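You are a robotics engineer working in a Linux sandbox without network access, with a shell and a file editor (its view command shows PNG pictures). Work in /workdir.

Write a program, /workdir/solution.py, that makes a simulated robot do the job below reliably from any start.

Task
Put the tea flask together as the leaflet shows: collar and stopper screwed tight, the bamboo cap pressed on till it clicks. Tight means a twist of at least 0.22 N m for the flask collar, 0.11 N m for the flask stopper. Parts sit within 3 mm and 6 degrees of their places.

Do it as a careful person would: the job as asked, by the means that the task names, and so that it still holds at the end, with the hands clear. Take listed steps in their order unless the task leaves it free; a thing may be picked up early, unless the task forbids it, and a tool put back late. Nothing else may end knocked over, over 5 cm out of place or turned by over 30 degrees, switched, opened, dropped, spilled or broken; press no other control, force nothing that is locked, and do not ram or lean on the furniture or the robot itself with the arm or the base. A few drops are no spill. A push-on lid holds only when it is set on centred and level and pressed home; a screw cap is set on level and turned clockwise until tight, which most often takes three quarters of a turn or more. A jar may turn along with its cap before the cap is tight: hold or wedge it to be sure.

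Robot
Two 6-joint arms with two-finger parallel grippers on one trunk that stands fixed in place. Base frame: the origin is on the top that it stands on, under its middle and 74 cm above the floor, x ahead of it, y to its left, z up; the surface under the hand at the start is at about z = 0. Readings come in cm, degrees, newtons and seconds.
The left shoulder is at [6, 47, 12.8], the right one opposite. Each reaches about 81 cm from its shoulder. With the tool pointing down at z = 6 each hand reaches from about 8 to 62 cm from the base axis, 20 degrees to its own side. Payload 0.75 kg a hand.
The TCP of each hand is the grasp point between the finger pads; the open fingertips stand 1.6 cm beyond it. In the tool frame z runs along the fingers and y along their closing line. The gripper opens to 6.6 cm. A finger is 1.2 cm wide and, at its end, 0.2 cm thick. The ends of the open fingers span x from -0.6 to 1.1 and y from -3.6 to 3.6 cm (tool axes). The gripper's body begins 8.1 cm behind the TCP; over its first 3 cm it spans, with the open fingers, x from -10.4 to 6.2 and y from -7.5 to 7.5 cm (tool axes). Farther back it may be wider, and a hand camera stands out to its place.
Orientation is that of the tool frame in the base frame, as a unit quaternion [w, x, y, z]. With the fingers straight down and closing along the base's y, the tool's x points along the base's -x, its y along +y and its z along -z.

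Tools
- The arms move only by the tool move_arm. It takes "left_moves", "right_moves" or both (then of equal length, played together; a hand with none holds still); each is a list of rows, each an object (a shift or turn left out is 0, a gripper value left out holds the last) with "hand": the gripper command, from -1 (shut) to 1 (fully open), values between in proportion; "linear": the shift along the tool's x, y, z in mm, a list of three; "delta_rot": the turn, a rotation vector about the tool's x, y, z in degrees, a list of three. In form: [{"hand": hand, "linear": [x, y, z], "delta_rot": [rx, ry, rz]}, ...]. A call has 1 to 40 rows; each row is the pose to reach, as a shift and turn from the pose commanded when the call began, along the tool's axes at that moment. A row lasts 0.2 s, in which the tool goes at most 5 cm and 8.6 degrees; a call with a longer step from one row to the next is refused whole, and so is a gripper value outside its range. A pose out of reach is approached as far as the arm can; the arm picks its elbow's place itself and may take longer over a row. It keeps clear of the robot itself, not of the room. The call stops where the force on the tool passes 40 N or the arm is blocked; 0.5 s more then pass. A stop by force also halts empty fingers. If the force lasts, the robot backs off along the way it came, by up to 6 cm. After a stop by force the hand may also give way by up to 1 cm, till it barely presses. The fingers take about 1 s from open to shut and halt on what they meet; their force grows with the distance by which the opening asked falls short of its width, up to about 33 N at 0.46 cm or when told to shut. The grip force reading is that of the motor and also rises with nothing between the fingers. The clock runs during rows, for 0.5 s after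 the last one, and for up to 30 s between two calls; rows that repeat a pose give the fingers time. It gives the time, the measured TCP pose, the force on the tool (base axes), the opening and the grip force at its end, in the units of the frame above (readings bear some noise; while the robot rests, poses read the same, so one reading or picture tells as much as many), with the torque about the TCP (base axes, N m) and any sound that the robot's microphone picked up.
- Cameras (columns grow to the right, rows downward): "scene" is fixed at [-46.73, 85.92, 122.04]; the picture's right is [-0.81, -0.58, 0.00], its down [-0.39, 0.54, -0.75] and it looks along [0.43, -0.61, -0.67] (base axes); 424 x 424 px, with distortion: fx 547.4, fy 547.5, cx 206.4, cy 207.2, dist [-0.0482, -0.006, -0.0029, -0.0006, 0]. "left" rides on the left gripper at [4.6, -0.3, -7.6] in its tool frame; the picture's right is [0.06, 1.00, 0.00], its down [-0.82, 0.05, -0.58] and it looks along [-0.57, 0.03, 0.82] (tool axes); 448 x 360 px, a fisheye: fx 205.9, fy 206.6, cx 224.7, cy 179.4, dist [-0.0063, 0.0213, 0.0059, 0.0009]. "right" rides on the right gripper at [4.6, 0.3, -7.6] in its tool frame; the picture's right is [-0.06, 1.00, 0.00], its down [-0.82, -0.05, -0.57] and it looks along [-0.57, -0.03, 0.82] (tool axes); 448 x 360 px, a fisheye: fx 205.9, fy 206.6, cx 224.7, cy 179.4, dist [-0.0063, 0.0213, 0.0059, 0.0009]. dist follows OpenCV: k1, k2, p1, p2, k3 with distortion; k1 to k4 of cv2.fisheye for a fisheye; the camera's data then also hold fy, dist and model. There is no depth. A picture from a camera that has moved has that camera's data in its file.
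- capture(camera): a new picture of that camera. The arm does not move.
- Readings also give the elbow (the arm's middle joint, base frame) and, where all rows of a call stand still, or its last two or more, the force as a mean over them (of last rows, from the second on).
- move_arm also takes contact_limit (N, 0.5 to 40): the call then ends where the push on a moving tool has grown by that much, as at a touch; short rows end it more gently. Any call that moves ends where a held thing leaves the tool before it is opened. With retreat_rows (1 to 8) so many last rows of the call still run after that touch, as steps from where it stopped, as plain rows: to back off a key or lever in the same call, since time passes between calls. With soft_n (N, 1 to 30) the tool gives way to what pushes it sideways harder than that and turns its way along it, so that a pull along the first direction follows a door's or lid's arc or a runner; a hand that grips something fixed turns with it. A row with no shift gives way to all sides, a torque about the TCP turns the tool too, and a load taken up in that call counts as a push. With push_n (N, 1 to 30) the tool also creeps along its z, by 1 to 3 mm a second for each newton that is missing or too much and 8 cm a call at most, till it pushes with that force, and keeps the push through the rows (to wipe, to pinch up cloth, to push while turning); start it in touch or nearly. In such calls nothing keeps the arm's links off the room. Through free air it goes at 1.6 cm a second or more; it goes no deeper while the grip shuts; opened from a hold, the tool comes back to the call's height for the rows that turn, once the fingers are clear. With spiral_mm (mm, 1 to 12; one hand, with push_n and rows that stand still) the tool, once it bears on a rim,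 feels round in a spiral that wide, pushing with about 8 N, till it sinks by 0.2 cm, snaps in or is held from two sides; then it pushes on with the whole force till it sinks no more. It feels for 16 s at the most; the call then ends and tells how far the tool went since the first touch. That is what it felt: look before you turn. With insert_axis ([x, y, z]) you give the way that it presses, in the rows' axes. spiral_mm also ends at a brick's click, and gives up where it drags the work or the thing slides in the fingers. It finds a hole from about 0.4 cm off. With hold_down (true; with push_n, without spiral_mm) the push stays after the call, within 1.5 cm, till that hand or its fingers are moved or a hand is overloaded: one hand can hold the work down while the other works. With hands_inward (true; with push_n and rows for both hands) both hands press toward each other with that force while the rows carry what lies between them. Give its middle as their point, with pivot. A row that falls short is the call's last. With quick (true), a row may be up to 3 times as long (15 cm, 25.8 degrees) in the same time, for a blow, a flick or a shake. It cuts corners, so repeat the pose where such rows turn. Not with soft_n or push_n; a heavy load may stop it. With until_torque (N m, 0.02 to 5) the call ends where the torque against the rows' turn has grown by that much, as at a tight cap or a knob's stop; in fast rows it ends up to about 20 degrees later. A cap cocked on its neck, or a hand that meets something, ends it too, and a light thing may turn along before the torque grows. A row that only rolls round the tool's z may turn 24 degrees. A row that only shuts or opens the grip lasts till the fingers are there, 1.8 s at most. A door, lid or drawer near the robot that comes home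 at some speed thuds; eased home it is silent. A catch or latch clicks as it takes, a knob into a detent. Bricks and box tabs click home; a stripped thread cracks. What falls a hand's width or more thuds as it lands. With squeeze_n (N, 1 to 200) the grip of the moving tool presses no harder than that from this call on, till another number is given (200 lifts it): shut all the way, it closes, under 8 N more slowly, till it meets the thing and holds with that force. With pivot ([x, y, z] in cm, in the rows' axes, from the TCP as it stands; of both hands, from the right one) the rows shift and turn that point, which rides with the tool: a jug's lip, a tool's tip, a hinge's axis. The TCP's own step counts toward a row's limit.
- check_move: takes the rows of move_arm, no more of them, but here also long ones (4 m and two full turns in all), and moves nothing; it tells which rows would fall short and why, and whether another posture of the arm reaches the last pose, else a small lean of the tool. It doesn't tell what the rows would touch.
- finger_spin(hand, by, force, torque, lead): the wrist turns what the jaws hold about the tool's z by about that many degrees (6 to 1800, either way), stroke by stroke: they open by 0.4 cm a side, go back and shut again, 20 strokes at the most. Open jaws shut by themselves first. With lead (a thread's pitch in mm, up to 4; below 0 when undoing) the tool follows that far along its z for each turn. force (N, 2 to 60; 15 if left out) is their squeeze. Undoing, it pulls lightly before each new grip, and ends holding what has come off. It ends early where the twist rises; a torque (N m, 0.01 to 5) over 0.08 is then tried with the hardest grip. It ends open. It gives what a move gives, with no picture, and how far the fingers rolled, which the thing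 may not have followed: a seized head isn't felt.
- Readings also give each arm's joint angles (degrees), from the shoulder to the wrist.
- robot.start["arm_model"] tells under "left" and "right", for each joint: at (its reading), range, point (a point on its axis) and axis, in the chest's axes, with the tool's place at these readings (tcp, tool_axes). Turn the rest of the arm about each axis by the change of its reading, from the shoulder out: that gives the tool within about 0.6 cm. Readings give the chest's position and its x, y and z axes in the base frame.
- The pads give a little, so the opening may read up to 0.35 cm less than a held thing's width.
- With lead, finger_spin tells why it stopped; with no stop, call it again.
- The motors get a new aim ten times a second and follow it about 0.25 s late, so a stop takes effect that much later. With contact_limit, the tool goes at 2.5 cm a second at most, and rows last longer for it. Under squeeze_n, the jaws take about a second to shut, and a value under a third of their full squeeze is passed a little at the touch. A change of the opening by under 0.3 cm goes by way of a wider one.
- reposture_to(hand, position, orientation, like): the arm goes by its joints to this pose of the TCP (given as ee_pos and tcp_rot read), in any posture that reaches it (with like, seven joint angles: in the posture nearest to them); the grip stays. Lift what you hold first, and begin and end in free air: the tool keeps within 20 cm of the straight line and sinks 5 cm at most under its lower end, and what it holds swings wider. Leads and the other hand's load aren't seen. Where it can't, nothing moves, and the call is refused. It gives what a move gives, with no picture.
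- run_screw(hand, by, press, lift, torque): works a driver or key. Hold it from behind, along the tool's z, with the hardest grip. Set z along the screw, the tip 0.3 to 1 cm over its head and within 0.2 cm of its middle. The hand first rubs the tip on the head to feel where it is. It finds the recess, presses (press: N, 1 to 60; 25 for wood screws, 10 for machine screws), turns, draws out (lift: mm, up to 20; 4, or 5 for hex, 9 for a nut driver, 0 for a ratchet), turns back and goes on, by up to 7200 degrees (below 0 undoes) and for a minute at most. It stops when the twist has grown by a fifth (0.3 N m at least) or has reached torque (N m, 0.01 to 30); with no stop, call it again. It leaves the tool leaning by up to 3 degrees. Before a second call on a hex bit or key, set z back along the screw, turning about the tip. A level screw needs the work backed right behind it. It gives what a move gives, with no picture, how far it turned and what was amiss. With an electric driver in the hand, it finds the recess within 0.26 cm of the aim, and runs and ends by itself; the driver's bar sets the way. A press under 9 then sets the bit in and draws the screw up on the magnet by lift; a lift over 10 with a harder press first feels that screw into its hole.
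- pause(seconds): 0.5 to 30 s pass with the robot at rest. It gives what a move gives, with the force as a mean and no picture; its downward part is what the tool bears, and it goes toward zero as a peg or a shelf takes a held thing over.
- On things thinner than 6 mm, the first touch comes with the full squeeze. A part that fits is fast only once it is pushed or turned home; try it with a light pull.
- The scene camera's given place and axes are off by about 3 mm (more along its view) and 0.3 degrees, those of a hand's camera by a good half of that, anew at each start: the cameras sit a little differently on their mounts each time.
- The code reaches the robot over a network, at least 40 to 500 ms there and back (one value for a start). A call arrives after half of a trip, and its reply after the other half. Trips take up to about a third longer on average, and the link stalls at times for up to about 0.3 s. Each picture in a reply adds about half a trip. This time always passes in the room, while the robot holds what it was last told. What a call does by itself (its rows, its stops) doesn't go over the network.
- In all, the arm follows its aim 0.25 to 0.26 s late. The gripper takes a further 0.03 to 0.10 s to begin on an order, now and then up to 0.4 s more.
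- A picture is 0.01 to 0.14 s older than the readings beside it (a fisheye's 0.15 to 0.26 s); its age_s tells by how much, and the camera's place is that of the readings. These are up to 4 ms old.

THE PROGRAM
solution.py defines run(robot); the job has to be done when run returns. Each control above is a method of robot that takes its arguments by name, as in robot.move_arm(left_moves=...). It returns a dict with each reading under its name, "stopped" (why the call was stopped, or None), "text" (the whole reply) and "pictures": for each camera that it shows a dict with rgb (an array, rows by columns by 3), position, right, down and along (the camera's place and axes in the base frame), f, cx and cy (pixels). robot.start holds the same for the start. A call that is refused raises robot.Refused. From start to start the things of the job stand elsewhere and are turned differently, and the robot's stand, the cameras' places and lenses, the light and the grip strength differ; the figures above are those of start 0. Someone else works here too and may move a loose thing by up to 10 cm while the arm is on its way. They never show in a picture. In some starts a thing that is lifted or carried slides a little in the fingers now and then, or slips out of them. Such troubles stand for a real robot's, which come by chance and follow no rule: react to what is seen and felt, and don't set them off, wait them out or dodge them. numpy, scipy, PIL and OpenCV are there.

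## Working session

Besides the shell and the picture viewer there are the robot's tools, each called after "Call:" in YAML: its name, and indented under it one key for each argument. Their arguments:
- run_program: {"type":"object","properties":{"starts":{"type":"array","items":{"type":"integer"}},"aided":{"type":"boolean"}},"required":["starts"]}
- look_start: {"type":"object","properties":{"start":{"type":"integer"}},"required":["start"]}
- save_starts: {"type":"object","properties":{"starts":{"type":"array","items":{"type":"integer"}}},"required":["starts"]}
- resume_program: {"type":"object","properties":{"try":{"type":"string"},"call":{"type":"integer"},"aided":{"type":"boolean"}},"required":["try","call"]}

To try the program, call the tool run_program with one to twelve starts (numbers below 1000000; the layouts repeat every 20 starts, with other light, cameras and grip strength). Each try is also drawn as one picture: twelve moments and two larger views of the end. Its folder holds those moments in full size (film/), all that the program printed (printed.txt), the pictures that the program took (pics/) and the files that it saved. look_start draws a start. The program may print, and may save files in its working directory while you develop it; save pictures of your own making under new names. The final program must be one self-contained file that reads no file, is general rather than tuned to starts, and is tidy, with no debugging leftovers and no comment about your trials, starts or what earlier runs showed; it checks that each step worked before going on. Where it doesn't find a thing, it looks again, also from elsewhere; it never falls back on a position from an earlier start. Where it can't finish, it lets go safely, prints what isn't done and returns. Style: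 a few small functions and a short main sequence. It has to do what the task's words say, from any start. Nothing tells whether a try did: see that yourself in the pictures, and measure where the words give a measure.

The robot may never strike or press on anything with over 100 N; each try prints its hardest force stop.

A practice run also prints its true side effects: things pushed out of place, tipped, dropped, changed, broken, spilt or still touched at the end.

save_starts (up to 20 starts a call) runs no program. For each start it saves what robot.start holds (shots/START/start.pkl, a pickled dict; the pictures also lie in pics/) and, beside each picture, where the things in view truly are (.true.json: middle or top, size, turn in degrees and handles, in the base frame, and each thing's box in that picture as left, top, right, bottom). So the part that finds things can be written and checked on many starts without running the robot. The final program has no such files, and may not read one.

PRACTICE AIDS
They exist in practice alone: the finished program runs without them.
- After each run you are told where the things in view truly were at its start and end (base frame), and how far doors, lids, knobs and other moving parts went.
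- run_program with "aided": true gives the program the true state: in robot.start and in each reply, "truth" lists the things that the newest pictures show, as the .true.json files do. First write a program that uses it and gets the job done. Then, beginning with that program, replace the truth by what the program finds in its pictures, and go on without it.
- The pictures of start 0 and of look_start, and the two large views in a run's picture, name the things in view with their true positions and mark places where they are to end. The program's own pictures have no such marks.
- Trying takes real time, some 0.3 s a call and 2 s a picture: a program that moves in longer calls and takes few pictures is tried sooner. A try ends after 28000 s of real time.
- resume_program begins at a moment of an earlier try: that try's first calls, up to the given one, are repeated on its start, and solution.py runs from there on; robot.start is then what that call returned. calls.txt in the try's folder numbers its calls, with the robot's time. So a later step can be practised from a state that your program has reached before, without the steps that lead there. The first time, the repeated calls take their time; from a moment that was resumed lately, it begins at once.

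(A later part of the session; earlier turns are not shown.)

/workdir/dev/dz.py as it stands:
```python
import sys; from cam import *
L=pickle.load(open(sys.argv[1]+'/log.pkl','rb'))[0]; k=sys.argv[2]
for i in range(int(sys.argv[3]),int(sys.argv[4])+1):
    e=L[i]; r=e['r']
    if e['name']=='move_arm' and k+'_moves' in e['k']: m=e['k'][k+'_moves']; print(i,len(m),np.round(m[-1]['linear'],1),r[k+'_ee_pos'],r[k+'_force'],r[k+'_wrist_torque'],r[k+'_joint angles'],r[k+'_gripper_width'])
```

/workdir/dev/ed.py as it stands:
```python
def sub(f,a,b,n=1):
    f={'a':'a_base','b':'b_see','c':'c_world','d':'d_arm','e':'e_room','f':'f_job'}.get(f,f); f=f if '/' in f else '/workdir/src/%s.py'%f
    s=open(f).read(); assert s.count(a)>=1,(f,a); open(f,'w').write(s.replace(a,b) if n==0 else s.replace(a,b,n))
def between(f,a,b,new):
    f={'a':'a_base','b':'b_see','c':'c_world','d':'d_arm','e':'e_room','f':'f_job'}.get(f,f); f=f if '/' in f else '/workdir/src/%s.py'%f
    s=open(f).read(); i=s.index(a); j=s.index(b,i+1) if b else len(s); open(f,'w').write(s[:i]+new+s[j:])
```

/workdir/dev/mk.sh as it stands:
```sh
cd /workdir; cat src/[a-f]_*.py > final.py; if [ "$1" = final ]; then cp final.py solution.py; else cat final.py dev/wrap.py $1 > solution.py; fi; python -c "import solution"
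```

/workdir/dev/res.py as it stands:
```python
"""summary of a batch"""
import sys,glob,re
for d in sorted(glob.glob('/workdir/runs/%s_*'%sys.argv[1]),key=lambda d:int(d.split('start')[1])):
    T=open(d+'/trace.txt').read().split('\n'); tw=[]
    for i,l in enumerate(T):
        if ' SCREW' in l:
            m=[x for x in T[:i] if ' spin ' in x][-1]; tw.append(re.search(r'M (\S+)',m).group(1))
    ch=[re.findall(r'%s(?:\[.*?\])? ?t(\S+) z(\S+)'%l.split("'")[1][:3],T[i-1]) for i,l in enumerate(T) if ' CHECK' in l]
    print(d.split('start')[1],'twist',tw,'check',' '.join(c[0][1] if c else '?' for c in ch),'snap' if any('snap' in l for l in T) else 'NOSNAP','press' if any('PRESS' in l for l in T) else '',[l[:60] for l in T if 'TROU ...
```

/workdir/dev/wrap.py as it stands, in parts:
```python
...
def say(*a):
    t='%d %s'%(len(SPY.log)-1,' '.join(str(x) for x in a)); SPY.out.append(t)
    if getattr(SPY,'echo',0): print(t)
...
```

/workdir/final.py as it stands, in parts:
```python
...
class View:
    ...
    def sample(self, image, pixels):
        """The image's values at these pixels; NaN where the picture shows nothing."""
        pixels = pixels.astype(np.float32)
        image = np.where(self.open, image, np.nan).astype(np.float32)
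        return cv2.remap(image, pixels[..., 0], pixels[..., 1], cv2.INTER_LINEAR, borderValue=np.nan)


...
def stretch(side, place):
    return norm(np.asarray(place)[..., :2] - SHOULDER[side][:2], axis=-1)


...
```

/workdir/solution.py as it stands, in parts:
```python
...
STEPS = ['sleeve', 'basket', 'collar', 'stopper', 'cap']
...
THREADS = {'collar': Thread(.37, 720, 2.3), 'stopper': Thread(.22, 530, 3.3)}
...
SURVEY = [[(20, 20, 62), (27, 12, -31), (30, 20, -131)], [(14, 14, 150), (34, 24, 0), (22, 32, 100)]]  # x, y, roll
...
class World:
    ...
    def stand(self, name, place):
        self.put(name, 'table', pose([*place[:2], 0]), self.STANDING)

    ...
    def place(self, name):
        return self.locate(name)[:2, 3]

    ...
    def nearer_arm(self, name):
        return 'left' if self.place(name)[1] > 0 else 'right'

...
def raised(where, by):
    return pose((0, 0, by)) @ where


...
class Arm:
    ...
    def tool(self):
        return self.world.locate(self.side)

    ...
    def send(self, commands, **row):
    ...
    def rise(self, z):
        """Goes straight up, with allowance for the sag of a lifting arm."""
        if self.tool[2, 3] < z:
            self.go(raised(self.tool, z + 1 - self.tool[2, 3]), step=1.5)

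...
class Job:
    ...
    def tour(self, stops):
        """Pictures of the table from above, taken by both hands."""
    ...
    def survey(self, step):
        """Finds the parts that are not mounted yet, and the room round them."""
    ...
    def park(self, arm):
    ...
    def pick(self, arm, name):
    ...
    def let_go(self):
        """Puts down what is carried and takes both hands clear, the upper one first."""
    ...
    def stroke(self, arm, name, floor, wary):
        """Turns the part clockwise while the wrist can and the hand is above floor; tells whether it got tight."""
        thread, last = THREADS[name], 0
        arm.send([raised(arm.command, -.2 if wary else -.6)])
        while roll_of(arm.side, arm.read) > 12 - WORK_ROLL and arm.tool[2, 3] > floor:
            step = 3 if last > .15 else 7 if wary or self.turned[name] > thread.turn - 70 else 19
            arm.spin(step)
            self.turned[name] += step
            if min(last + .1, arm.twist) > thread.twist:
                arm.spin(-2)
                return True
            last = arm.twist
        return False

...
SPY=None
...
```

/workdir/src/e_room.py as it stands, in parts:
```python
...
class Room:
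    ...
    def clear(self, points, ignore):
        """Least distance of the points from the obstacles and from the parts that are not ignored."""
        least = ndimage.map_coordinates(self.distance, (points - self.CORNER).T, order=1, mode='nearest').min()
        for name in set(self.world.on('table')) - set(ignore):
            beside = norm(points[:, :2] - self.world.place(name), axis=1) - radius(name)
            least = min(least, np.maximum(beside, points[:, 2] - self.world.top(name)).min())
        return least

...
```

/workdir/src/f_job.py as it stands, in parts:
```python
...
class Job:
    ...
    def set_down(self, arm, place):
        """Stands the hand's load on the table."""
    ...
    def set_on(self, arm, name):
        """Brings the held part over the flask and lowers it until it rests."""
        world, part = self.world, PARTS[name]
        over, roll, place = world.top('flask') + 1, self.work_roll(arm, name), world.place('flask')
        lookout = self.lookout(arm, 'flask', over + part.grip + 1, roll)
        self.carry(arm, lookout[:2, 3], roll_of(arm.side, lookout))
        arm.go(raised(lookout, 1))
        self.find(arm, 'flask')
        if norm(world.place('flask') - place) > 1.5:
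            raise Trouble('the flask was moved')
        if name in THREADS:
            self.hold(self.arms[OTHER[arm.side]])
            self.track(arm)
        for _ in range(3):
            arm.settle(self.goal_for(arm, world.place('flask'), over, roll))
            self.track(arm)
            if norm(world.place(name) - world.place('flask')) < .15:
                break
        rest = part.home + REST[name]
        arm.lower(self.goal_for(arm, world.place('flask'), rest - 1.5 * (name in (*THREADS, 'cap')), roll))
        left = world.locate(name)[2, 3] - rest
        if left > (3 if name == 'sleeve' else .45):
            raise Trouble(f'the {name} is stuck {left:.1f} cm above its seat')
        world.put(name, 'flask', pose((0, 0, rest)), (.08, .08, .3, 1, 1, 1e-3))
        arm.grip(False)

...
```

```bash
cd /workdir/dev; for s in 113 119 127; do echo == $s; grep -B7 -A6 "left the fingers" ../runs/024_start$s/trace.txt | cut -c1-170; done; python dz.py ../runs/024_start127 right 30 34 | cut -c1-200
```

```text
== 113
223   settle l 3 [30.79  3.12  5.4 ] miss [ 0.02 -0.01  0.34 -0.43 -0.28  0.03] lag [-0.03 -0.26  0.49]
224   see l [62, 66] col[30.8  3.1] cap[29.1 12.7]
230   lower l 6 [30.78  3.09  2.3 ] miss [ 0.24  0.01  0.25  0.08 -0.34  0.09] F [-1.2, 1.9, 4.0]
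231   grip l 5.33 [30.56  3.17  1.85]
231 PICK ['collar'] 14 calls t=388
231   route [[30.6, 3.2, 9.9], [27.9, 5.0, 9.9], [25.2, 6.8, 9.9]]
232 !! {'stopped': 'stopped in row 7 (left hand): the held thing left the tool; the commanded pose is now the measured one'}
232 TROUBLE in set_on the collar left the fingers
236 LET_GO [] 4 calls t=399
250   see l [59, 96, 36, 66] sle t0.3 z1.12 bas t0.2 z6.95 sto[ 33.9 -16.9] cap[29.2 12.8]
250   see l [51, 32, 61, 66, 65] sle t0.3 z1.12 bas t0.2 z6.94 col[30.6  3.3] sto[ 33.9 -16.9] cap[29.2 12.8]
250   see l [61, 65, 65] col[30.7  3.3] sto[ 33.9 -17. ] cap[29.2 12.7]
250   see r [20, 62, 96, 34, 61, 62] fla[17.8  3. ] sle t0.3 z1.13 bas t0.3 z6.94 col[30.6  3.3] sto[ 33.7 -16.9] cap[29.2 12.8]
250   see r [19, 37, 52, 62, 57, 65] fla[17.8  2.9] sle t0.3 z1.13 bas t0.3 z6.94 col[30.6  3.3] sto[ 33.7 -16.9] cap[29.2 12.7]
== 119
355   settle r 3 [ 25.72 -11.85   5.79] miss [ 0.03 -0.1  -0.16 -0.18 -0.04 -0.08] lag [0.16 0.06 0.24]
356   see r [66] cap[ 25.6 -11.9]
362   lower r 6 [ 25.64 -11.9    2.5 ] miss [-0.1  -0.   -0.02  0.07  0.19  0.17] F [1.2, 2.4, 4.0]
363   grip r 5.4 [ 25.7  -11.89   2.49]
363 PICK ['cap'] 13 calls t=646
363   route [[25.7, -11.9, 10.5], [35.6, -14.3, 10.5], [27.5, -8.2, 10.5]]
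364 !! {'stopped': 'stopped in row 8 (right hand): the held thing left the tool; the commanded pose is now the measured one'}
364 TROUBLE in set_on the cap left the fingers
368 LET_GO [] 4 calls t=658
382   see l [14, 56, 34, 18, 66] fla[25.4 -0.1] sle t0.1 z1.21 col t0.3 z10.75 sto t0.4 z12.72 cap[ 23.9 -15.4]
382   see l [53, 49, 30, 55] sle t0.1 z1.21 col t0.3 z10.75 sto t0.2 z12.72 cap[ 24.  -15.4]
382   see l [56, 34, 22, 53] sle t0.1 z1.21 col t0.3 z10.75 sto t0.2 z12.73 cap[ 24.  -15.4]
382   see r [14, 56, 35, 20, 65] fla[25.3 -0.1] sle t0.1 z1.22 col t0.3 z10.77 sto t0.4 z12.75 cap[ 23.9 -15.4]
382   see r [56, 50, 35, 66] sle t0.1 z1.22 col t0.2 z10.78 sto t0.4 z12.75 cap[ 23.9 -15.4]
== 127
21   settle r 2 [ 18.56 -29.61  14.42] miss [-0.06  0.01 -0.08 -0.   -0.09 -0.28] lag [ 0.15 -0.01  0.02]
22   see r [142] fla[ 18.6 -29.6]
30   lower r 8 [ 18.58 -29.61  10.  ] miss [-0.01 -0.05  0.01 -0.16 -0.02 -0.2 ] F [-0.5, 1.3, 5.8]
31   grip r 5.11 [ 18.66 -29.59   9.95]
31 PICK ['flask'] 15 calls t=57
31   route [[18.7, -29.6, 12.0], [18.3, -16.3, 12.0], [18.0, -3.0, 12.0]]
33 !! {'stopped': 'stopped in row 15 (right hand): the held thing left the tool; the commanded pose is now the measured one'}
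33 TROUBLE in set_down the flask left the fingers
37 LET_GO [] 4 calls t=70
51   see l [144, 76, 62] fla[16.7 -5.6] sle[22.3 19.8] col[36.4 26.2]
51   see l [101, 76, 96, 33, 62] fla[16.8 -5.7] sle[22.5 19.6] bas[ 32.5 -18.4] col[36.7 26. ] sto[31.6 -8.8]
51   see l [76, 96, 57, 64, 65] sle[22.5 19.7] bas[ 32.6 -18.4] col[36.8 26.1] sto[31.6 -8.8] cap[30.  9.]
51   see r [141, 76, 96, 31, 43] fla[16.7 -5.8] sle[22.5 19.6] bas[ 32.5 -18.4] sto[31.6 -8.9] cap[29.9  8.9]
51   see r [73, 77, 96, 65, 56, 65] fla[16.7 -5.8] sle[22.5 19.7] bas[ 32.5 -18.4] col[36.8 26.1] sto[31.6 -8.9] cap[29.9  8.9]
30 1 [-0.2  0.2  3.2] [18.99, -29.41, 10.14] [-0.5, 1.3, 5.8] [-0.22, 0.2, -0.03] [53.4, -21.5, 0.0, 136.8, 0.2, 64.2, -161.2] 6.59
31 1 [0. 0. 0.] [19.06, -29.44, 10.1] [1.2, 0.9, 6.5] [-0.04, 0.1, 0.01] [53.4, -21.5, 0.0, 136.8, 0.0, 64.0, -160.6] 5.11
32 4 [  1.1   1.2 -30.4] [18.76, -29.8, 12.34] [-0.8, 0.5, -9.1] [0.24, -0.12, -0.03] [53.4, -23.2, 0.0, 133.5, 0.0, 70.7, -160.6] 5.11
33 15 [ 142.1 -225.1    2.7] [18.6, -3.32, 12.61] [1.9, 3.5, 0.7] [-0.1, -0.04, 0.03] [74.0, 20.6, 0.0, 81.4, -0.1, 78.0, -160.7] 0.01
```

```bash
cd /workdir/dev; python - <<'E'
from ed import *
sub('f','''        thread, last = THREADS[name], 0
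        arm.send([raised(arm.command, -.2 if wary else -.6)])''','''        thread, last = THREADS[name], 0
        fine_until = self.turned[name] + 24 * wary
        arm.send([raised(arm.command, -.2 if wary else -.6)])''')
sub('f','''            step = 3 if last > .15 else 7 if wary or self.turned[name] > thread.turn - 70 else 19
''','''            fine = last > .15 or self.turned[name] < fine_until
            step = 3 if fine else 7 if self.turned[name] > thread.turn - 70 else 19
''')
E
cat > h_drop.py <<'E'

def real_run(robot):
    import random
    job=Job(robot); job.let_go(); job.survey('sleeve'); out=[]
    for name in STEPS:
        arm=job.arms[job.world.nearer_arm(name)]
        try:
            job.pick(arm,name); p=job.world.place(name); h=random.uniform(3,11)
            arm.rise(arm.tool[2,3]+h-1); arm.load=None
            arm.send([raised(arm.command,.7*i) for i in range(1,4)],hand=1)
            robot.pause(seconds=3)
            job.world.stand(name,p); job.park(arm)
            robot.capture(camera='scene'); robot.capture(camera=arm.side)
            t=SPY.T[name]; out.append('%s h%.0f tilt %d d%.0f z%.1f%s'%(name[:3],h+1,t['tilt'],norm(np.array(t['centre'][:2])-p),t['centre'][2],'' if t['n']>=len(SPY.log)-1 else ' UNSEEN'))
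            job.world.stand(name,np.array(t['centre'][:2]))
        except Trouble as e:
            out.append('%s %s'%(name[:3],e)); job.let_go()
    job.tour(SURVEY[0]); robot.capture(camera='scene')
    print(' | '.join(out))
E
sh mk.sh dev/h_drop.py; tail -3 ../solution.py
```

```text
            out.append('%s %s'%(name[:3],e)); job.let_go()
    job.tour(SURVEY[0]); robot.capture(camera='scene')
    print(' | '.join(out))
```

Call:
run_program:
  starts: [0,1,2,3,4,6,7,8]
  aided: true

```text
start 0: the program ran to its end; ended at 266 s after 138 calls; force stops 0; side effects: none; picture: runs/025_start0/film.png
truly, at the start (base frame, cm): glass flask middle [21.0, 9.6, 6.0], turned 135.0 degrees; grip sleeve middle [17.0, -2.9, 2.8], turned 36.0 degrees; leaf basket middle [27.7, -7.0, 2.7], turned 118.0 degrees; flask collar middle [38.7, 8.4, 1.5], turned -30.0 degrees; flask stopper middle [32.6, -18.0, 1.2], turned 54.0 degrees; bamboo flask cap middle [14.5, -17.3, 1.7], turned -179.0 degrees; tea flask leaflet middle [48.2, -22.8, 13.3], turned -94.0 degrees; dark wedge middle [31.2, 26.0, 1.9], turned -100.0 degrees; press block middle [23.0, 32.0, 3.1], turned -96.0 degrees; long mould wall middle [40.0, 30.5, 3.6], turned -93.0 degrees; short mould wall middle [32.0, 35.0, 1.8], turned -10.0 degrees
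truly, at the end (base frame, cm): glass flask middle [21.0, 9.6, 6.0], turned 135.0 degrees; grip sleeve middle [17.0, -3.3, 2.8], turned 36.0 degrees; leaf basket middle [22.9, -5.8, 2.0], turned 74.0 degrees; flask collar middle [33.6, 9.6, 1.5], turned 11.0 degrees; flask stopper middle [31.3, -20.2, 1.7], turned 38.0 degrees; bamboo flask cap middle [15.4, -22.5, 1.7], turned 178.0 degrees; press block middle [23.0, 32.0, 3.1], turned -96.0 degrees; dark wedge middle [31.2, 26.0, 1.9], turned -100.0 degrees; short mould wall middle [32.0, 35.0, 1.8], turned -10.0 degrees; long mould wall middle [40.0, 30.5, 3.6], turned -93.0 degrees; tea flask leaflet middle [48.2, -22.8, 13.3], turned -94.0 degrees; iron mould bed middle [31.0, 51.0, 1.9], turned -90.0 degrees
sle h5 tilt 0 d0 z2.8 | bas h6 tilt 85 d5 z2.0 | col h12 tilt 180 d6 z1.5 | sto h11 tilt 70 d2 z1.7 | cap h8 tilt 0 d5 z1.7
real 164

start 1: the program ran to its end; ended at 231 s after 134 calls; force stops 0; side effects: none; picture: runs/025_start1/film.png
truly, at the start (base frame, cm): glass flask middle [19.3, -14.1, 6.0], turned -177.0 degrees; grip sleeve middle [24.1, -4.1, 2.8], turned 118.0 degrees; leaf basket middle [31.7, -27.6, 2.7], turned 70.0 degrees; flask collar middle [13.1, 16.9, 1.5], turned -177.0 degrees; flask stopper middle [15.5, -6.0, 1.2], turned 22.0 degrees; bamboo flask cap middle [33.3, 13.0, 1.7], turned 157.0 degrees; long mould wall middle [40.0, 50.5, 3.6], turned -93.0 degrees; dark wedge middle [31.2, 46.0, 1.9], turned -100.0 degrees; short mould wall middle [32.0, 55.0, 1.8], turned -10.0 degrees; press block middle [23.0, 52.0, 3.1], turned -96.0 degrees; brick mould leaflet middle [59.4, 71.0, 13.3], turned -90.0 degrees; iron mould bed middle [31.0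, 71.0, 1.9], turned -90.0 degrees; steel lock bar middle [42.5, 73.0, 0.5], turned -2.0 degrees
truly, at the end (base frame, cm): glass flask middle [19.3, -14.1, 6.0], turned -177.0 degrees; grip sleeve middle [25.0, -6.1, 2.8], turned 71.0 degrees; leaf basket middle [30.8, -21.8, 2.7], turned 68.0 degrees; flask collar middle [12.5, 17.2, 1.5], turned -176.0 degrees; flask stopper middle [14.7, -11.1, 1.7], turned -11.0 degrees; bamboo flask cap middle [29.0, 10.1, 1.7], turned 136.0 degrees; dark wedge middle [31.2, 46.0, 1.9], turned -100.0 degrees; press block middle [23.0, 52.0, 3.1], turned -96.0 degrees; short mould wall middle [32.0, 55.0, 1.8], turned -10.0 degrees; long mould wall middle [40.0, 50.5, 3.6], turned -93.0 degrees
sle h6 tilt 0 d2 z2.8 | bas h11 tilt 0 d6 z2.7 | col h7 tilt 0 d1 z1.5 | sto h8 tilt 90 d5 z1.7 | cap h11 tilt 0 d5 z1.7
real 150

start 2: the program ran to its end; ended at 293 s after 147 calls; force stops 0; side effects: none; picture: runs/025_start2/film.png
truly, at the start (base frame, cm): glass flask middle [23.8, 8.4, 6.0], turned 57.0 degrees; grip sleeve middle [7.0, 15.4, 2.8], turned 31.0 degrees; leaf basket middle [35.6, -3.9, 2.7], turned -149.0 degrees; flask collar middle [40.0, 22.9, 1.5], turned -157.0 degrees; flask stopper middle [23.1, -17.1, 1.2], turned -137.0 degrees; bamboo flask cap middle [26.2, -4.1, 1.7], turned 166.0 degrees; tea flask leaflet middle [56.0, -6.2, 13.3], turned -94.0 degrees; dark wedge middle [31.2, 46.0, 1.9], turned -100.0 degrees
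truly, at the end (base frame, cm): glass flask middle [23.8, 8.4, 6.0], turned 57.0 degrees; grip sleeve middle [6.9, 16.4, 2.8], turned 33.0 degrees; leaf basket middle [30.5, 5.5, 2.0], turned -151.0 degrees; flask collar middle [31.9, 20.5, 1.5], turned -151.0 degrees; flask stopper middle [26.6, -23.2, 1.2], turned -141.0 degrees; bamboo flask cap middle [26.4, -4.4, 1.7], turned 168.0 degrees; dark wedge middle [31.2, 46.0, 1.9], turned -100.0 degrees; press block middle [23.0, 52.0, 3.1], turned -96.0 degrees; short mould wall middle [32.0, 55.0, 1.8], turned -10.0 degrees; long mould wall middle [40.0, 50.5, 3.6], turned -93.0 degrees
sle h5 tilt 0 d1 z2.8 | bas h11 tilt 85 d10 z2.0 | col h12 tilt 0 d8 z1.5 | sto h10 tilt 0 d7 z1.2 | cap h12 tilt 0 d1 z1.7
real 197

start 3: the program ran to its end; ended at 252 s after 140 calls; force stops 0; side effects: none; picture: runs/025_start3/film.png
truly, at the start (base frame, cm): glass flask middle [28.4, -5.4, 6.0], turned 42.0 degrees; grip sleeve middle [36.8, 26.7, 2.8], turned -46.0 degrees; leaf basket middle [29.2, -26.5, 2.7], turned -71.0 degrees; flask collar middle [20.6, 11.2, 1.5], turned -91.0 degrees; flask stopper middle [38.0, -3.6, 1.2], turned 161.0 degrees; bamboo flask cap middle [24.0, 20.7, 1.7], turned -14.0 degrees; tea flask leaflet middle [52.1, -6.8, 13.3], turned -89.0 degrees
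truly, at the end (base frame, cm): glass flask middle [28.4, -5.4, 6.0], turned 42.0 degrees; grip sleeve middle [36.1, 27.2, 2.8], turned -45.0 degrees; leaf basket middle [26.2, -21.4, 2.0], turned -118.0 degrees; flask collar middle [20.6, 12.7, 1.5], turned -91.0 degrees; flask stopper middle [38.8, -6.2, 1.7], turned -154.0 degrees; bamboo flask cap middle [23.1, 21.2, 1.7], turned -15.0 degrees; dark wedge middle [31.2, 46.0, 1.9], turned -100.0 degrees; press block middle [23.0, 52.0, 3.1], turned -96.0 degrees; short mould wall middle [32.0, 55.0, 1.8], turned -10.0 degrees; long mould wall middle [40.0, 50.5, 3.6], turned -93.0 degrees
sle h4 tilt 0 d1 z2.8 | bas h5 tilt 85 d6 z2.0 | col h9 tilt 0 d1 z1.5 | sto h7 tilt 90 d3 z1.7 | cap h6 tilt 0 d1 z1.7
real 157

start 4: the program ran to its end; ended at 243 s after 124 calls; force stops 0; side effects: none; picture: runs/025_start4/film.png
truly, at the start (base frame, cm): glass flask middle [16.7, 16.6, 6.0], turned -119.0 degrees; grip sleeve middle [22.7, 6.8, 2.8], turned -92.0 degrees; leaf basket middle [31.6, -6.9, 2.7], turned 133.0 degrees; flask collar middle [41.5, 26.2, 1.5], turned 175.0 degrees; flask stopper middle [31.6, 4.9, 1.2], turned -98.0 degrees; bamboo flask cap middle [21.0, -8.9, 1.7], turned -104.0 degrees; long mould wall middle [40.0, 50.5, 3.6], turned -93.0 degrees; dark wedge middle [31.2, 46.0, 1.9], turned -100.0 degrees; short mould wall middle [32.0, 55.0, 1.8], turned -10.0 degrees; press block middle [23.0, 52.0, 3.1], turned -96.0 degrees; iron mould bed middle [31.0, 71.0, 1.9], turned -90.0 degrees; brick mould leaflet middle [59.4, 71.0, 13.3], turned -90.0 degrees; steel lock bar middle [42.5, 73.0, 0.5], turned -2.0 degrees
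truly, at the end (base frame, cm): glass flask middle [16.7, 16.6, 6.0], turned -119.0 degrees; grip sleeve middle [23.1, 8.5, 2.8], turned -67.0 degrees; leaf basket middle [29.8, -0.9, 2.7], turned 135.0 degrees; flask collar middle [36.1, 28.2, 1.5], turned -178.0 degrees; flask stopper middle [28.3, 9.5, 1.7], turned -146.0 degrees; bamboo flask cap middle [21.7, -8.9, 1.7], turned -99.0 degrees; dark wedge middle [31.2, 46.0, 1.9], turned -100.0 degrees; press block middle [23.0, 52.0, 3.1], turned -96.0 degrees; short mould wall middle [32.0, 55.0, 1.8], turned -10.0 degrees; long mould wall middle [40.0, 50.5, 3.6], turned -93.0 degrees
sle h5 tilt 0 d2 z2.8 | bas the basket was moved | col h6 tilt 0 d5 z1.5 | sto h8 tilt 90 d5 z1.7 | cap h11 tilt 0 d1 z1.7
real 153

start 6: the program ran to its end; ended at 281 s after 135 calls; force stops 0; side effects: none; picture: runs/025_start6/film.png
truly, at the start (base frame, cm): glass flask middle [22.8, -16.7, 6.0], turned 66.0 degrees; grip sleeve middle [14.0, 15.1, 2.8], turned 157.0 degrees; leaf basket middle [19.3, -3.0, 2.7], turned -27.0 degrees; flask collar middle [31.6, 15.4, 1.5], turned -92.0 degrees; flask stopper middle [34.3, -6.9, 1.2], turned -105.0 degrees; bamboo flask cap middle [26.7, 5.6, 1.7], turned -131.0 degrees; long mould wall middle [35.0, 55.5, 3.6], turned -93.0 degrees; dark wedge middle [26.2, 51.0, 1.9], turned -100.0 degrees; short mould wall middle [27.0, 60.0, 1.8], turned -10.0 degrees; press block middle [18.0, 57.0, 3.1], turned -96.0 degrees; iron mould bed middle [26.0, 76.0, 1.9], turned -90.0 degrees; brick mould leaflet middle [54.4, 76.0, 13.3], turned -90.0 degrees; steel lock bar middle [37.5, 78.0, 0.5], turned -2.0 degrees
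truly, at the end (base frame, cm): glass flask middle [22.8, -16.7, 6.0], turned 66.0 degrees; grip sleeve middle [21.2, 21.0, 2.8], turned 158.0 degrees; leaf basket middle [24.1, -7.7, 2.0], turned 31.0 degrees; flask collar middle [32.0, 16.8, 1.5], turned -101.0 degrees; flask stopper middle [32.4, -14.0, 1.2], turned 80.0 degrees; bamboo flask cap middle [25.8, 8.0, 1.7], turned -123.0 degrees; dark wedge middle [26.2, 51.0, 1.9], turned -100.0 degrees; press block middle [18.0, 57.0, 3.1], turned -96.0 degrees; long mould wall middle [35.0, 55.5, 3.6], turned -93.0 degrees; short mould wall middle [27.0, 60.0, 1.8], turned -10.0 degrees
sle the sleeve was moved | bas h10 tilt 85 d7 z2.0 | col h8 tilt 0 d1 z1.5 | sto h7 tilt 180 d8 z1.2 | cap h5 tilt 0 d2 z1.7
real 164

start 7: the program ran to its end; ended at 260 s after 121 calls; force stops 0; side effects: none; picture: runs/025_start7/film.png
truly, at the start (base frame, cm): glass flask middle [19.1, -29.6, 6.0], turned 26.0 degrees; grip sleeve middle [23.3, 19.8, 2.8], turned -64.0 degrees; leaf basket middle [33.0, -18.4, 2.7], turned 16.0 degrees; flask collar middle [37.7, 26.2, 1.5], turned -121.0 degrees; flask stopper middle [32.2, -8.9, 1.2], turned 18.0 degrees; bamboo flask cap middle [30.6, 8.9, 1.7], turned -143.0 degrees; long mould wall middle [40.0, 50.5, 3.6], turned -93.0 degrees; dark wedge middle [31.1, 46.0, 1.9], turned -100.0 degrees; short mould wall middle [32.0, 55.0, 1.8], turned -10.0 degrees; press block middle [23.0, 52.0, 3.1], turned -96.0 degrees; brick mould leaflet middle [59.3, 71.0, 13.3], turned -90.0 degrees; iron mould bed middle [31.0, 71.0, 1.9], turned -90.0 degrees; steel lock bar middle [42.5, 73.0, 0.5], turned -2.0 degrees
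truly, at the end (base frame, cm): glass flask middle [19.1, -29.6, 6.0], turned 26.0 degrees; grip sleeve middle [26.2, 25.3, 2.8], turned -62.0 degrees; leaf basket middle [35.5, -25.2, 2.0], turned 24.0 degrees; flask collar middle [36.0, 27.2, 1.5], turned -122.0 degrees; flask stopper middle [31.9, -10.0, 1.2], turned 23.0 degrees; bamboo flask cap middle [30.0, 11.4, 1.7], turned -121.0 degrees; dark wedge middle [31.1, 46.0, 1.9], turned -100.0 degrees; press block middle [23.0, 52.0, 3.1], turned -96.0 degrees; short mould wall middle [32.0, 55.0, 1.8], turned -10.0 degrees; long mould wall middle [40.0, 50.5, 3.6], turned -93.0 degrees
sle the sleeve was moved | bas h6 tilt 85 d7 z2.0 | col h7 tilt 0 d1 z1.5 | sto h4 tilt 0 d1 z1.2 | cap h6 tilt 0 d2 z1.7
real 158

start 8: the program ran to its end; ended at 234 s after 136 calls; force stops 0; side effects: none; picture: runs/025_start8/film.png
truly, at the start (base frame, cm): glass flask middle [22.1, -7.1, 6.0], turned -67.0 degrees; grip sleeve middle [24.5, 24.6, 2.8], turned 29.0 degrees; leaf basket middle [25.5, 9.7, 2.7], turned 160.0 degrees; flask collar middle [39.0, 4.7, 1.5], turned 80.0 degrees; flask stopper middle [27.6, -20.1, 1.2], turned -104.0 degrees; bamboo flask cap middle [36.5, -8.1, 1.7], turned -61.0 degrees; tea flask leaflet middle [55.1, 10.5, 13.3], turned -88.0 degrees
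truly, at the end (base frame, cm): glass flask middle [22.1, -7.1, 6.0], turned -67.0 degrees; grip sleeve middle [19.8, 28.5, 3.0], turned 52.0 degrees; leaf basket middle [16.8, 8.8, 2.0], turned 110.0 degrees; flask collar middle [35.7, 9.3, 1.5], turned 83.0 degrees; flask stopper middle [26.4, -21.8, 1.2], turned -104.0 degrees; bamboo flask cap middle [35.9, -9.8, 1.7], turned -41.0 degrees; dark wedge middle [31.1, 51.0, 1.9], turned -100.0 degrees; press block middle [23.0, 57.0, 3.1], turned -96.0 degrees
sle h8 tilt 90 d5 z3.0 | bas h9 tilt 85 d8 z2.0 | col h11 tilt 0 d5 z1.5 | sto h4 tilt 0 d2 z1.2 | cap h5 tilt 0 d2 z1.7
real 155
```

```bash
cd /workdir/dev; sh mk.sh
```

```text
(no output)
```

Call:
run_program:
  starts: [201,202,203,205,206,208,209,211,212,213,214,215]

```text
start 201: the program ran to its end; ended at 661 s after 378 calls; force stops 0; side effects: none; picture: runs/026_start201/film.png
truly, at the start (base frame, cm): glass flask middle [19.3, -14.1, 6.0], turned -177.0 degrees; grip sleeve middle [24.1, -4.1, 2.8], turned 118.0 degrees; leaf basket middle [31.7, -27.6, 2.7], turned 70.0 degrees; flask collar middle [13.1, 16.9, 1.5], turned -177.0 degrees; flask stopper middle [15.5, -6.0, 1.2], turned 22.0 degrees; bamboo flask cap middle [33.3, 13.1, 1.7], turned 157.0 degrees; dark wedge middle [31.1, 46.0, 1.9], turned -100.0 degrees; long mould wall middle [40.0, 50.5, 3.6], turned -93.0 degrees; press block middle [23.0, 52.0, 3.1], turned -96.0 degrees; short mould wall middle [32.0, 55.0, 1.8], turned -10.0 degrees; iron mould bed middle [31.0, 71.0, 1.9], turned -90.0 degrees; steel lock bar middle [42.5, 73.0, 0.5], turned -2.0 degrees; brick mould leaflet middle [59.3, 71.0, 13.3], turned -90.0 degrees
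truly, at the end (base frame, cm): glass flask middle [19.4, 3.2, 6.0], turned -169.0 degrees; grip sleeve middle [19.4, 3.2, 3.8], turned -154.0 degrees; flask collar middle [19.4, 3.2, 12.2], turned 176.0 degrees; bamboo flask cap middle [19.4, 3.2, 14.2], turned 136.0 degrees; dark wedge middle [31.1, 46.0, 1.9], turned -100.0 degrees; press block middle [23.0, 52.0, 3.1], turned -96.0 degrees; short mould wall middle [32.0, 55.0, 1.8], turned -10.0 degrees; long mould wall middle [40.0, 50.5, 3.6], turned -93.0 degrees
real 639

start 202: the program ran to its end; ended at 565 s after 389 calls; force stops 0; side effects: none; picture: runs/026_start202/film.png
truly, at the start (base frame, cm): glass flask middle [23.8, 8.4, 6.0], turned 57.0 degrees; grip sleeve middle [7.0, 15.4, 2.8], turned 31.0 degrees; leaf basket middle [35.6, -3.9, 2.7], turned -148.0 degrees; flask collar middle [40.0, 22.9, 1.5], turned -157.0 degrees; flask stopper middle [23.1, -17.0, 1.2], turned -137.0 degrees; bamboo flask cap middle [26.2, -4.1, 1.7], turned 166.0 degrees; tea flask leaflet middle [56.0, -6.1, 13.3], turned -94.0 degrees; dark wedge middle [31.1, 46.0, 1.9], turned -100.0 degrees
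truly, at the end (base frame, cm): glass flask middle [18.7, 3.2, 6.0], turned 48.0 degrees; grip sleeve middle [18.7, 3.2, 3.8], turned 93.0 degrees; leaf basket middle [18.7, 3.1, 9.5], turned -137.0 degrees; flask collar middle [18.7, 3.2, 12.2], turned 154.0 degrees; bamboo flask cap middle [18.7, 3.2, 14.2], turned 41.0 degrees; dark wedge middle [31.1, 46.0, 1.9], turned -100.0 degrees; press block middle [23.0, 52.0, 3.1], turned -96.0 degrees; short mould wall middle [32.0, 55.0, 1.8], turned -10.0 degrees; long mould wall middle [40.0, 50.5, 3.6], turned -93.0 degrees
real 580

start 203: the program ran to its end; ended at 718 s after 415 calls; force stops 0; side effects: none; picture: runs/026_start203/film.png
truly, at the start (base frame, cm): glass flask middle [28.4, -5.4, 6.0], turned 42.0 degrees; grip sleeve middle [36.8, 26.7, 2.8], turned -46.0 degrees; leaf basket middle [29.2, -26.5, 2.7], turned -71.0 degrees; flask collar middle [20.6, 11.2, 1.5], turned -91.0 degrees; flask stopper middle [38.0, -3.6, 1.2], turned 161.0 degrees; bamboo flask cap middle [24.0, 20.7, 1.7], turned -14.0 degrees; tea flask leaflet middle [52.1, -6.8, 13.3], turned -89.0 degrees
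truly, at the end (base frame, cm): glass flask middle [26.1, -0.2, 6.0], turned 46.0 degrees; grip sleeve middle [26.1, -0.2, 3.8], turned -80.0 degrees; flask collar middle [26.1, -0.2, 12.2], turned -83.0 degrees; bamboo flask cap middle [26.1, -0.2, 14.2], turned -25.0 degrees; dark wedge middle [31.1, 46.0, 1.9], turned -100.0 degrees; press block middle [23.0, 52.0, 3.1], turned -96.0 degrees; short mould wall middle [32.0, 55.0, 1.8], turned -10.0 degrees; long mould wall middle [40.0, 50.5, 3.6], turned -93.0 degrees
Mounting the collar: the collar was moved
real 666

start 205: the program ran to its end; ended at 661 s after 421 calls; force stops 0; side effects: none; picture: runs/026_start205/film.png
truly, at the start (base frame, cm): glass flask middle [11.3, -10.9, 6.0], turned 118.0 degrees; grip sleeve middle [4.0, 13.5, 2.8], turned 136.0 degrees; leaf basket middle [16.6, 22.5, 2.7], turned 48.0 degrees; flask collar middle [22.1, 16.1, 1.5], turned -125.0 degrees; flask stopper middle [31.4, 17.9, 1.2], turned 148.0 degrees; bamboo flask cap middle [14.3, 9.8, 1.7], turned 173.0 degrees; tea flask leaflet middle [42.5, -3.1, 13.3], turned -126.0 degrees
truly, at the end (base frame, cm): glass flask middle [18.1, -3.0, 6.0], turned 109.0 degrees; grip sleeve middle [18.1, -2.9, 3.8], turned -158.0 degrees; leaf basket middle [18.0, -3.0, 9.5], turned 36.0 degrees; flask collar middle [18.1, -3.0, 12.2], turned -117.0 degrees; bamboo flask cap middle [18.1, -3.0, 14.2], turned 175.0 degrees; tea flask leaflet middle [42.5, -3.1, 13.3], turned -126.0 degrees
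Mounting the sleeve: the sleeve was moved
real 658

start 206: the program ran to its end; ended at 703 s after 442 calls; force stops 0; side effects: none; picture: runs/026_start206/film.png
truly, at the start (base frame, cm): glass flask middle [22.8, -16.7, 6.0], turned 66.0 degrees; grip sleeve middle [14.0, 15.1, 2.8], turned 157.0 degrees; leaf basket middle [19.3, -3.0, 2.7], turned -27.0 degrees; flask collar middle [31.6, 15.4, 1.5], turned -92.0 degrees; flask stopper middle [34.3, -6.9, 1.2], turned -105.0 degrees; bamboo flask cap middle [26.7, 5.6, 1.7], turned -131.0 degrees; tea flask leaflet middle [52.0, 5.9, 13.3], turned -95.0 degrees
truly, at the end (base frame, cm): glass flask middle [17.5, 0.8, 6.0], turned 94.0 degrees; grip sleeve middle [17.6, 0.8, 3.8], turned 95.0 degrees; leaf basket middle [17.5, 0.9, 9.5], turned 56.0 degrees; flask collar middle [17.5, 0.8, 12.2], turned -126.0 degrees; bamboo flask cap middle [17.5, 0.8, 14.2], turned -32.0 degrees; dark wedge middle [26.2, 51.0, 1.9], turned -100.0 degrees; press block middle [18.0, 57.0, 3.1], turned -96.0 degrees; long mould wall middle [35.0, 55.5, 3.6], turned -93.0 degrees; short mould wall middle [27.0, 60.0, 1.8], turned -10.0 degrees
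real 659

start 208: the program ran to its end; ended at 669 s after 384 calls; force stops 0; side effects: none; picture: runs/026_start208/film.png
truly, at the start (base frame, cm): glass flask middle [22.1, -7.1, 6.0], turned -67.0 degrees; grip sleeve middle [24.5, 24.6, 2.8], turned 29.0 degrees; leaf basket middle [25.5, 9.7, 2.7], turned 160.0 degrees; flask collar middle [39.0, 4.7, 1.5], turned 80.0 degrees; flask stopper middle [27.6, -20.1, 1.2], turned -104.0 degrees; bamboo flask cap middle [36.5, -8.1, 1.7], turned -61.0 degrees; tea flask leaflet middle [55.1, 10.5, 13.3], turned -88.0 degrees
truly, at the end (base frame, cm): glass flask middle [18.5, -3.0, 6.0], turned -61.0 degrees; grip sleeve middle [18.6, -3.0, 3.8], turned 5.0 degrees; leaf basket middle [18.4, -3.1, 9.5], turned 148.0 degrees; flask collar middle [18.5, -3.0, 12.2], turned -56.0 degrees; bamboo flask cap middle [18.5, -3.0, 14.2], turned -39.0 degrees; dark wedge middle [31.1, 51.0, 1.9], turned -100.0 degrees; press block middle [23.0, 57.0, 3.1], turned -96.0 degrees
real 649

start 209: the program ran to its end; ended at 686 s after 385 calls; force stops 0; side effects: none; picture: runs/026_start209/film.png
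truly, at the start (base frame, cm): glass flask middle [7.9, -14.6, 6.0], turned 47.0 degrees; grip sleeve middle [20.5, -9.6, 2.8], turned -49.0 degrees; leaf basket middle [34.1, -6.6, 2.7], turned 1.0 degrees; flask collar middle [18.1, 12.4, 1.5], turned 82.0 degrees; flask stopper middle [19.6, 1.5, 1.2], turned 58.0 degrees; bamboo flask cap middle [32.7, 13.6, 1.7], turned -1.0 degrees; long mould wall middle [40.0, 50.5, 3.6], turned -93.0 degrees; dark wedge middle [31.1, 46.0, 1.9], turned -100.0 degrees; short mould wall middle [32.0, 55.0, 1.8], turned -10.0 degrees; press block middle [23.0, 52.0, 3.1], turned -96.0 degrees; brick mould leaflet middle [59.3, 71.0, 13.3], turned -90.0 degrees; iron mould bed middle [31.0, 71.0, 1.9], turned -90.0 degrees; steel lock bar middle [42.5, 73.0, 0.5], turned -2.0 degrees
truly, at the end (base frame, cm): glass flask middle [28.5, 0.5, 6.0], turned 25.0 degrees; grip sleeve middle [28.5, 0.4, 3.8], turned -104.0 degrees; leaf basket middle [28.5, 0.5, 9.5], turned 75.0 degrees; flask collar middle [28.5, 0.5, 12.2], turned 78.0 degrees; bamboo flask cap middle [28.5, 0.5, 14.2], turned -13.0 degrees; dark wedge middle [31.1, 46.0, 1.9], turned -100.0 degrees; press block middle [23.0, 52.0, 3.1], turned -96.0 degrees; short mould wall middle [32.0, 55.0, 1.8], turned -10.0 degrees; long mould wall middle [40.0, 50.5, 3.6], turned -93.0 degrees
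real 675

start 211: the program ran to its end; ended at 666 s after 391 calls; force stops 0; side effects: none; picture: runs/026_start211/film.png
truly, at the start (base frame, cm): glass flask middle [20.4, -4.3, 6.0], turned 59.0 degrees; grip sleeve middle [23.9, 20.6, 2.8], turned -117.0 degrees; leaf basket middle [39.6, -17.7, 2.7], turned 109.0 degrees; flask collar middle [20.9, 9.9, 1.5], turned -141.0 degrees; flask stopper middle [24.1, -16.7, 1.2], turned -6.0 degrees; bamboo flask cap middle [30.2, 9.7, 1.7], turned -90.0 degrees; dark wedge middle [31.1, 46.0, 1.9], turned -100.0 degrees; long mould wall middle [40.0, 50.5, 3.6], turned -93.0 degrees; press block middle [23.0, 52.0, 3.1], turned -96.0 degrees; short mould wall middle [32.0, 55.0, 1.8], turned -10.0 degrees; iron mould bed middle [31.0, 71.0, 1.9], turned -90.0 degrees; steel lock bar middle [42.5, 73.0, 0.5], turned -2.0 degrees; brick mould leaflet middle [59.3, 71.0, 13.3], turned -90.0 degrees
truly, at the end (base frame, cm): glass flask middle [18.9, -3.0, 6.0], turned 62.0 degrees; grip sleeve middle [18.9, -2.9, 3.8], turned -137.0 degrees; leaf basket middle [18.9, -3.0, 9.5], turned 142.0 degrees; flask collar middle [18.9, -3.0, 12.2], turned -131.0 degrees; bamboo flask cap middle [18.9, -3.0, 14.2], turned -107.0 degrees; dark wedge middle [31.1, 46.0, 1.9], turned -100.0 degrees; press block middle [23.0, 52.0, 3.1], turned -96.0 degrees; short mould wall middle [32.0, 55.0, 1.8], turned -10.0 degrees; long mould wall middle [40.0, 50.5, 3.6], turned -93.0 degrees
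real 645

start 212: the program ran to its end; ended at 690 s after 411 calls; force stops 0; side effects: none; picture: runs/026_start212/film.png
truly, at the start (base frame, cm): glass flask middle [30.8, -14.8, 6.0], turned -168.0 degrees; grip sleeve middle [24.3, 4.0, 2.8], turned 117.0 degrees; leaf basket middle [35.4, -28.4, 2.7], turned -174.0 degrees; flask collar middle [30.2, 15.0, 1.5], turned -117.0 degrees; flask stopper middle [38.8, -0.4, 1.2], turned -149.0 degrees; bamboo flask cap middle [18.6, -8.5, 1.7], turned 73.0 degrees; tea flask leaflet middle [55.8, -7.5, 13.3], turned -81.0 degrees
truly, at the end (base frame, cm): glass flask middle [16.7, 1.5, 6.0], turned -143.0 degrees; grip sleeve middle [16.6, 1.6, 3.8], turned -13.0 degrees; leaf basket middle [16.6, 1.5, 9.5], turned -119.0 degrees; flask collar middle [16.7, 1.5, 12.2], turned -150.0 degrees; bamboo flask cap middle [16.7, 1.5, 14.2], turned -9.0 degrees
Mounting the basket: the basket is not where it was
real 648

start 213: the program ran to its end; ended at 652 s after 424 calls; force stops 0; side effects: none; picture: runs/026_start213/film.png
truly, at the start (base frame, cm): glass flask middle [17.3, 15.8, 6.0], turned 47.0 degrees; grip sleeve middle [18.9, -7.8, 2.8], turned -17.0 degrees; leaf basket middle [22.0, 1.9, 2.7], turned -163.0 degrees; flask collar middle [29.7, 2.5, 1.5], turned -83.0 degrees; flask stopper middle [32.3, -17.4, 1.2], turned 65.0 degrees; bamboo flask cap middle [28.1, 12.2, 1.7], turned 107.0 degrees; dark wedge middle [26.2, 51.0, 1.9], turned -100.0 degrees; long mould wall middle [35.0, 55.5, 3.6], turned -93.0 degrees; tea flask leaflet middle [51.8, -5.1, 13.3], turned -89.0 degrees; short mould wall middle [27.0, 60.0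, 1.8], turned -10.0 degrees; press block middle [18.0, 57.0, 3.1], turned -96.0 degrees
truly, at the end (base frame, cm): glass flask middle [16.8, 2.4, 6.0], turned 40.0 degrees; grip sleeve middle [16.9, 2.4, 3.8], turned 62.0 degrees; flask collar middle [16.8, 2.4, 12.2], turned -60.0 degrees; bamboo flask cap middle [16.8, 2.4, 14.2], turned 88.0 degrees; dark wedge middle [26.2, 51.0, 1.9], turned -100.0 degrees; press block middle [18.0, 57.0, 3.1], turned -96.0 degrees; long mould wall middle [35.0, 55.5, 3.6], turned -93.0 degrees; short mould wall middle [27.0, 60.0, 1.8], turned -10.0 degrees
real 618

start 214: the program ran to its end; ended at 619 s after 429 calls; force stops 0; side effects: none; picture: runs/026_start214/film.png
truly, at the start (base frame, cm): glass flask middle [17.0, -6.0, 6.0], turned 112.0 degrees; grip sleeve middle [28.9, 7.4, 2.8], turned 154.0 degrees; leaf basket middle [35.6, -3.5, 2.7], turned -88.0 degrees; flask collar middle [24.7, 30.9, 1.5], turned 108.0 degrees; flask stopper middle [30.6, -21.1, 1.2], turned 35.0 degrees; bamboo flask cap middle [14.2, 7.4, 1.7], turned 166.0 degrees; tea flask leaflet middle [54.8, 1.5, 13.3], turned -84.0 degrees
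truly, at the end (base frame, cm): glass flask middle [22.4, -1.2, 6.0], turned 108.0 degrees; grip sleeve middle [22.4, -1.3, 3.8], turned 56.0 degrees; leaf basket middle [22.4, -1.2, 9.5], turned -70.0 degrees; flask collar middle [22.4, -1.2, 12.2], turned 69.0 degrees; bamboo flask cap middle [22.4, -1.2, 14.2], turned -106.0 degrees; dark wedge middle [31.2, 51.0, 1.9], turned -100.0 degrees; press block middle [23.0, 57.0, 3.1], turned -96.0 degrees
Mounting the stopper: the stopper was moved
real 604

start 215: the program ran to its end; ended at 666 s after 425 calls; force stops 0; side effects: none; picture: runs/026_start215/film.png
truly, at the start (base frame, cm): glass flask middle [26.4, 2.1, 6.0], turned 98.0 degrees; grip sleeve middle [15.2, -10.0, 2.8], turned -58.0 degrees; leaf basket middle [24.0, -8.9, 2.7], turned 80.0 degrees; flask collar middle [21.2, 31.6, 1.5], turned -87.0 degrees; flask stopper middle [18.8, 14.0, 1.2], turned 100.0 degrees; bamboo flask cap middle [13.8, 2.1, 1.7], turned -22.0 degrees; tea flask leaflet middle [51.1, 0.4, 13.3], turned -87.0 degrees; dark wedge middle [26.2, 51.0, 1.9], turned -100.0 degrees; long mould wall middle [35.0, 55.5, 3.6], turned -93.0 degrees
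truly, at the end (base frame, cm): glass flask middle [25.8, 0.3, 6.0], turned 96.0 degrees; grip sleeve middle [25.7, 0.2, 3.8], turned 64.0 degrees; leaf basket middle [25.7, 0.2, 9.5], turned -148.0 degrees; flask collar middle [25.8, 0.3, 12.2], turned -117.0 degrees; bamboo flask cap middle [25.8, 0.3, 14.2], turned 37.0 degrees; dark wedge middle [26.2, 51.0, 1.9], turned -100.0 degrees; press block middle [18.0, 57.0, 3.1], turned -96.0 degrees; long mould wall middle [35.0, 55.5, 3.6], turned -93.0 degrees; short mould wall middle [27.0, 60.0, 1.8], turned -10.0 degrees
Mounting the sleeve: the sleeve was moved
real 649
```

```bash
cd /workdir/dev; python scr.py 026 | sed 's/ 1[56]\.[0-9]*([^)]*)//g'; python res.py 026 | cut -d' ' -f1,5-
```

```text
026_start201 col 323+323+88+6=740 M0.51/0.57  | sto 323+224+6=553 M0.50/0.65
026_start202 col 323+323+85+9=740 M0.43/0.46  | sto 323+215+6=544 M0.25/0.26
026_start203 col 323+323+102+6=754 M0.52/0.49  | sto 323+218+6=547 M0.23/0.29
026_start205 col 323+323+61+27+6=740 M0.50/0.49  | sto 323+217+6=546 M0.24/0.37
026_start206 col 323+323+85+6=737 M0.45/0.52  | sto 323+211+6=540 M0.23/0.27
026_start208 col 323+323+85+6=737 M0.45/0.51  | sto 323+211+9=543 M0.23/0.23
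026_start209 col 323+323+88+6=740 M0.56/0.61  | sto 323+211+6=540 M0.23/0.26
026_start211 col 323+323+102+6=754 M0.49/0.60  | sto 304+233+9=546 M0.25/0.24
026_start212 col 323+323+85+6=737 M0.42/0.53  | sto 323+211+6=540 M0.26/0.23
026_start213 col 323+323+85+6=737 M0.42/0.61  | sto 323+218+6=547 M0.24/0.38
026_start214 col 323+323+47+41+6=740 M0.54/0.38  | sto 323+211+6=540 M0.24/0.23
026_start215 col 323+323+85+6=737 M0.44/0.59  | sto 323+180+48+6=557 M0.23/0.24
201 check 1.20 6.87 10.74 12.68 12.32 snap  []
202 check 1.13 6.97 10.57 12.65 12.21 snap  []
203 check 1.18 6.97 10.78 12.71 12.35 snap  ['130 TROUBLE in pick the collar was moved']
205 check 1.09 6.93 10.69 12.70 12.36 snap  ['50 TROUBLE in pick the sleeve was moved']
206 check 1.15 6.85 10.76 12.73 12.39 snap  []
208 check 1.20 7.00 10.78 12.70 12.38 snap  []
209 check 1.22 6.95 10.69 12.79 12.33 snap press []
211 check 1.16 6.92 10.64 12.68 12.27 snap  []
212 check 1.22 6.97 10.72 12.72 12.40 snap  ['90 TROUBLE in pick the basket is not where it was']
213 check 1.15 6.93 10.70 12.69 12.33 snap  []
214 check 1.17 7.07 10.69 12.74 12.29 snap press ['264 TROUBLE in pick the stopper was moved']
215 check 1.18 6.95 10.75 12.73 12.28 snap  ['54 TROUBLE in pick the sleeve was moved']
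```

```bash
cd /workdir/dev; python - <<'E'
from ed import *
sub('f',"        if left > (3 if name == 'sleeve' else .45):","        if left > (3 if name == 'sleeve' else .45) and not (name == 'cap' and 'snap' in arm.heard):")
E
cat ../runs/02[046]*/trace.txt | grep "side \[" | awk '{print $4}' | sort -n | head -12 | tr '\n' ' '; echo; cat ../runs/02[046]*/trace.txt | grep "inhand" | awk '{print $3,$4}' | sort -k2 -n | head -8 | tr '\n' ' '
cat > h_move.py <<'E'

_mount=Job.mount
def mount2(job,name):
    import random
    if not hasattr(job,'when'):
        job.rng=random.Random(int(SPY.start['left_ee_pos'][0]*1000+SPY.start['right_ee_pos'][1]*100)); job.when=job.rng.sample(STEPS[:4],2)
    _mount(job,name)
    if name in job.when:
        job.when.remove(name); w=job.world; old=w.place('flask'); arm=job.arms[w.nearer_arm('flask')]
        for _ in range(200):
            a=job.rng.uniform(0,6.28); p=old+job.rng.uniform(4,10)*np.array([np.cos(a),np.sin(a)])
            if job.room.clear(np.array([[*p,1.]]),['flask'])>5 and stretch(arm.side,p)<53 and norm(p)>13: break
        job.pick(arm,'flask'); job.set_down(arm,p); job.park(arm); w.stand('flask',old)
        print('after',name,old.round(0),'->',p.round(0)); say('HARNESS',p)
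Job.mount=mount2
E
sh mk.sh dev/h_move.py
```

```text
0.57 0.59 0.60 0.64 0.65 0.70 0.71 0.72 0.73 0.75 0.76 0.77 
['basket'] 0.59 ['collar'] 0.93 ['sleeve'] 0.93 ['stopper'] 0.93 ['stopper'] 0.93 ['stopper'] 0.94 ['stopper'] 0.94 ['stopper'] 0.94 
```

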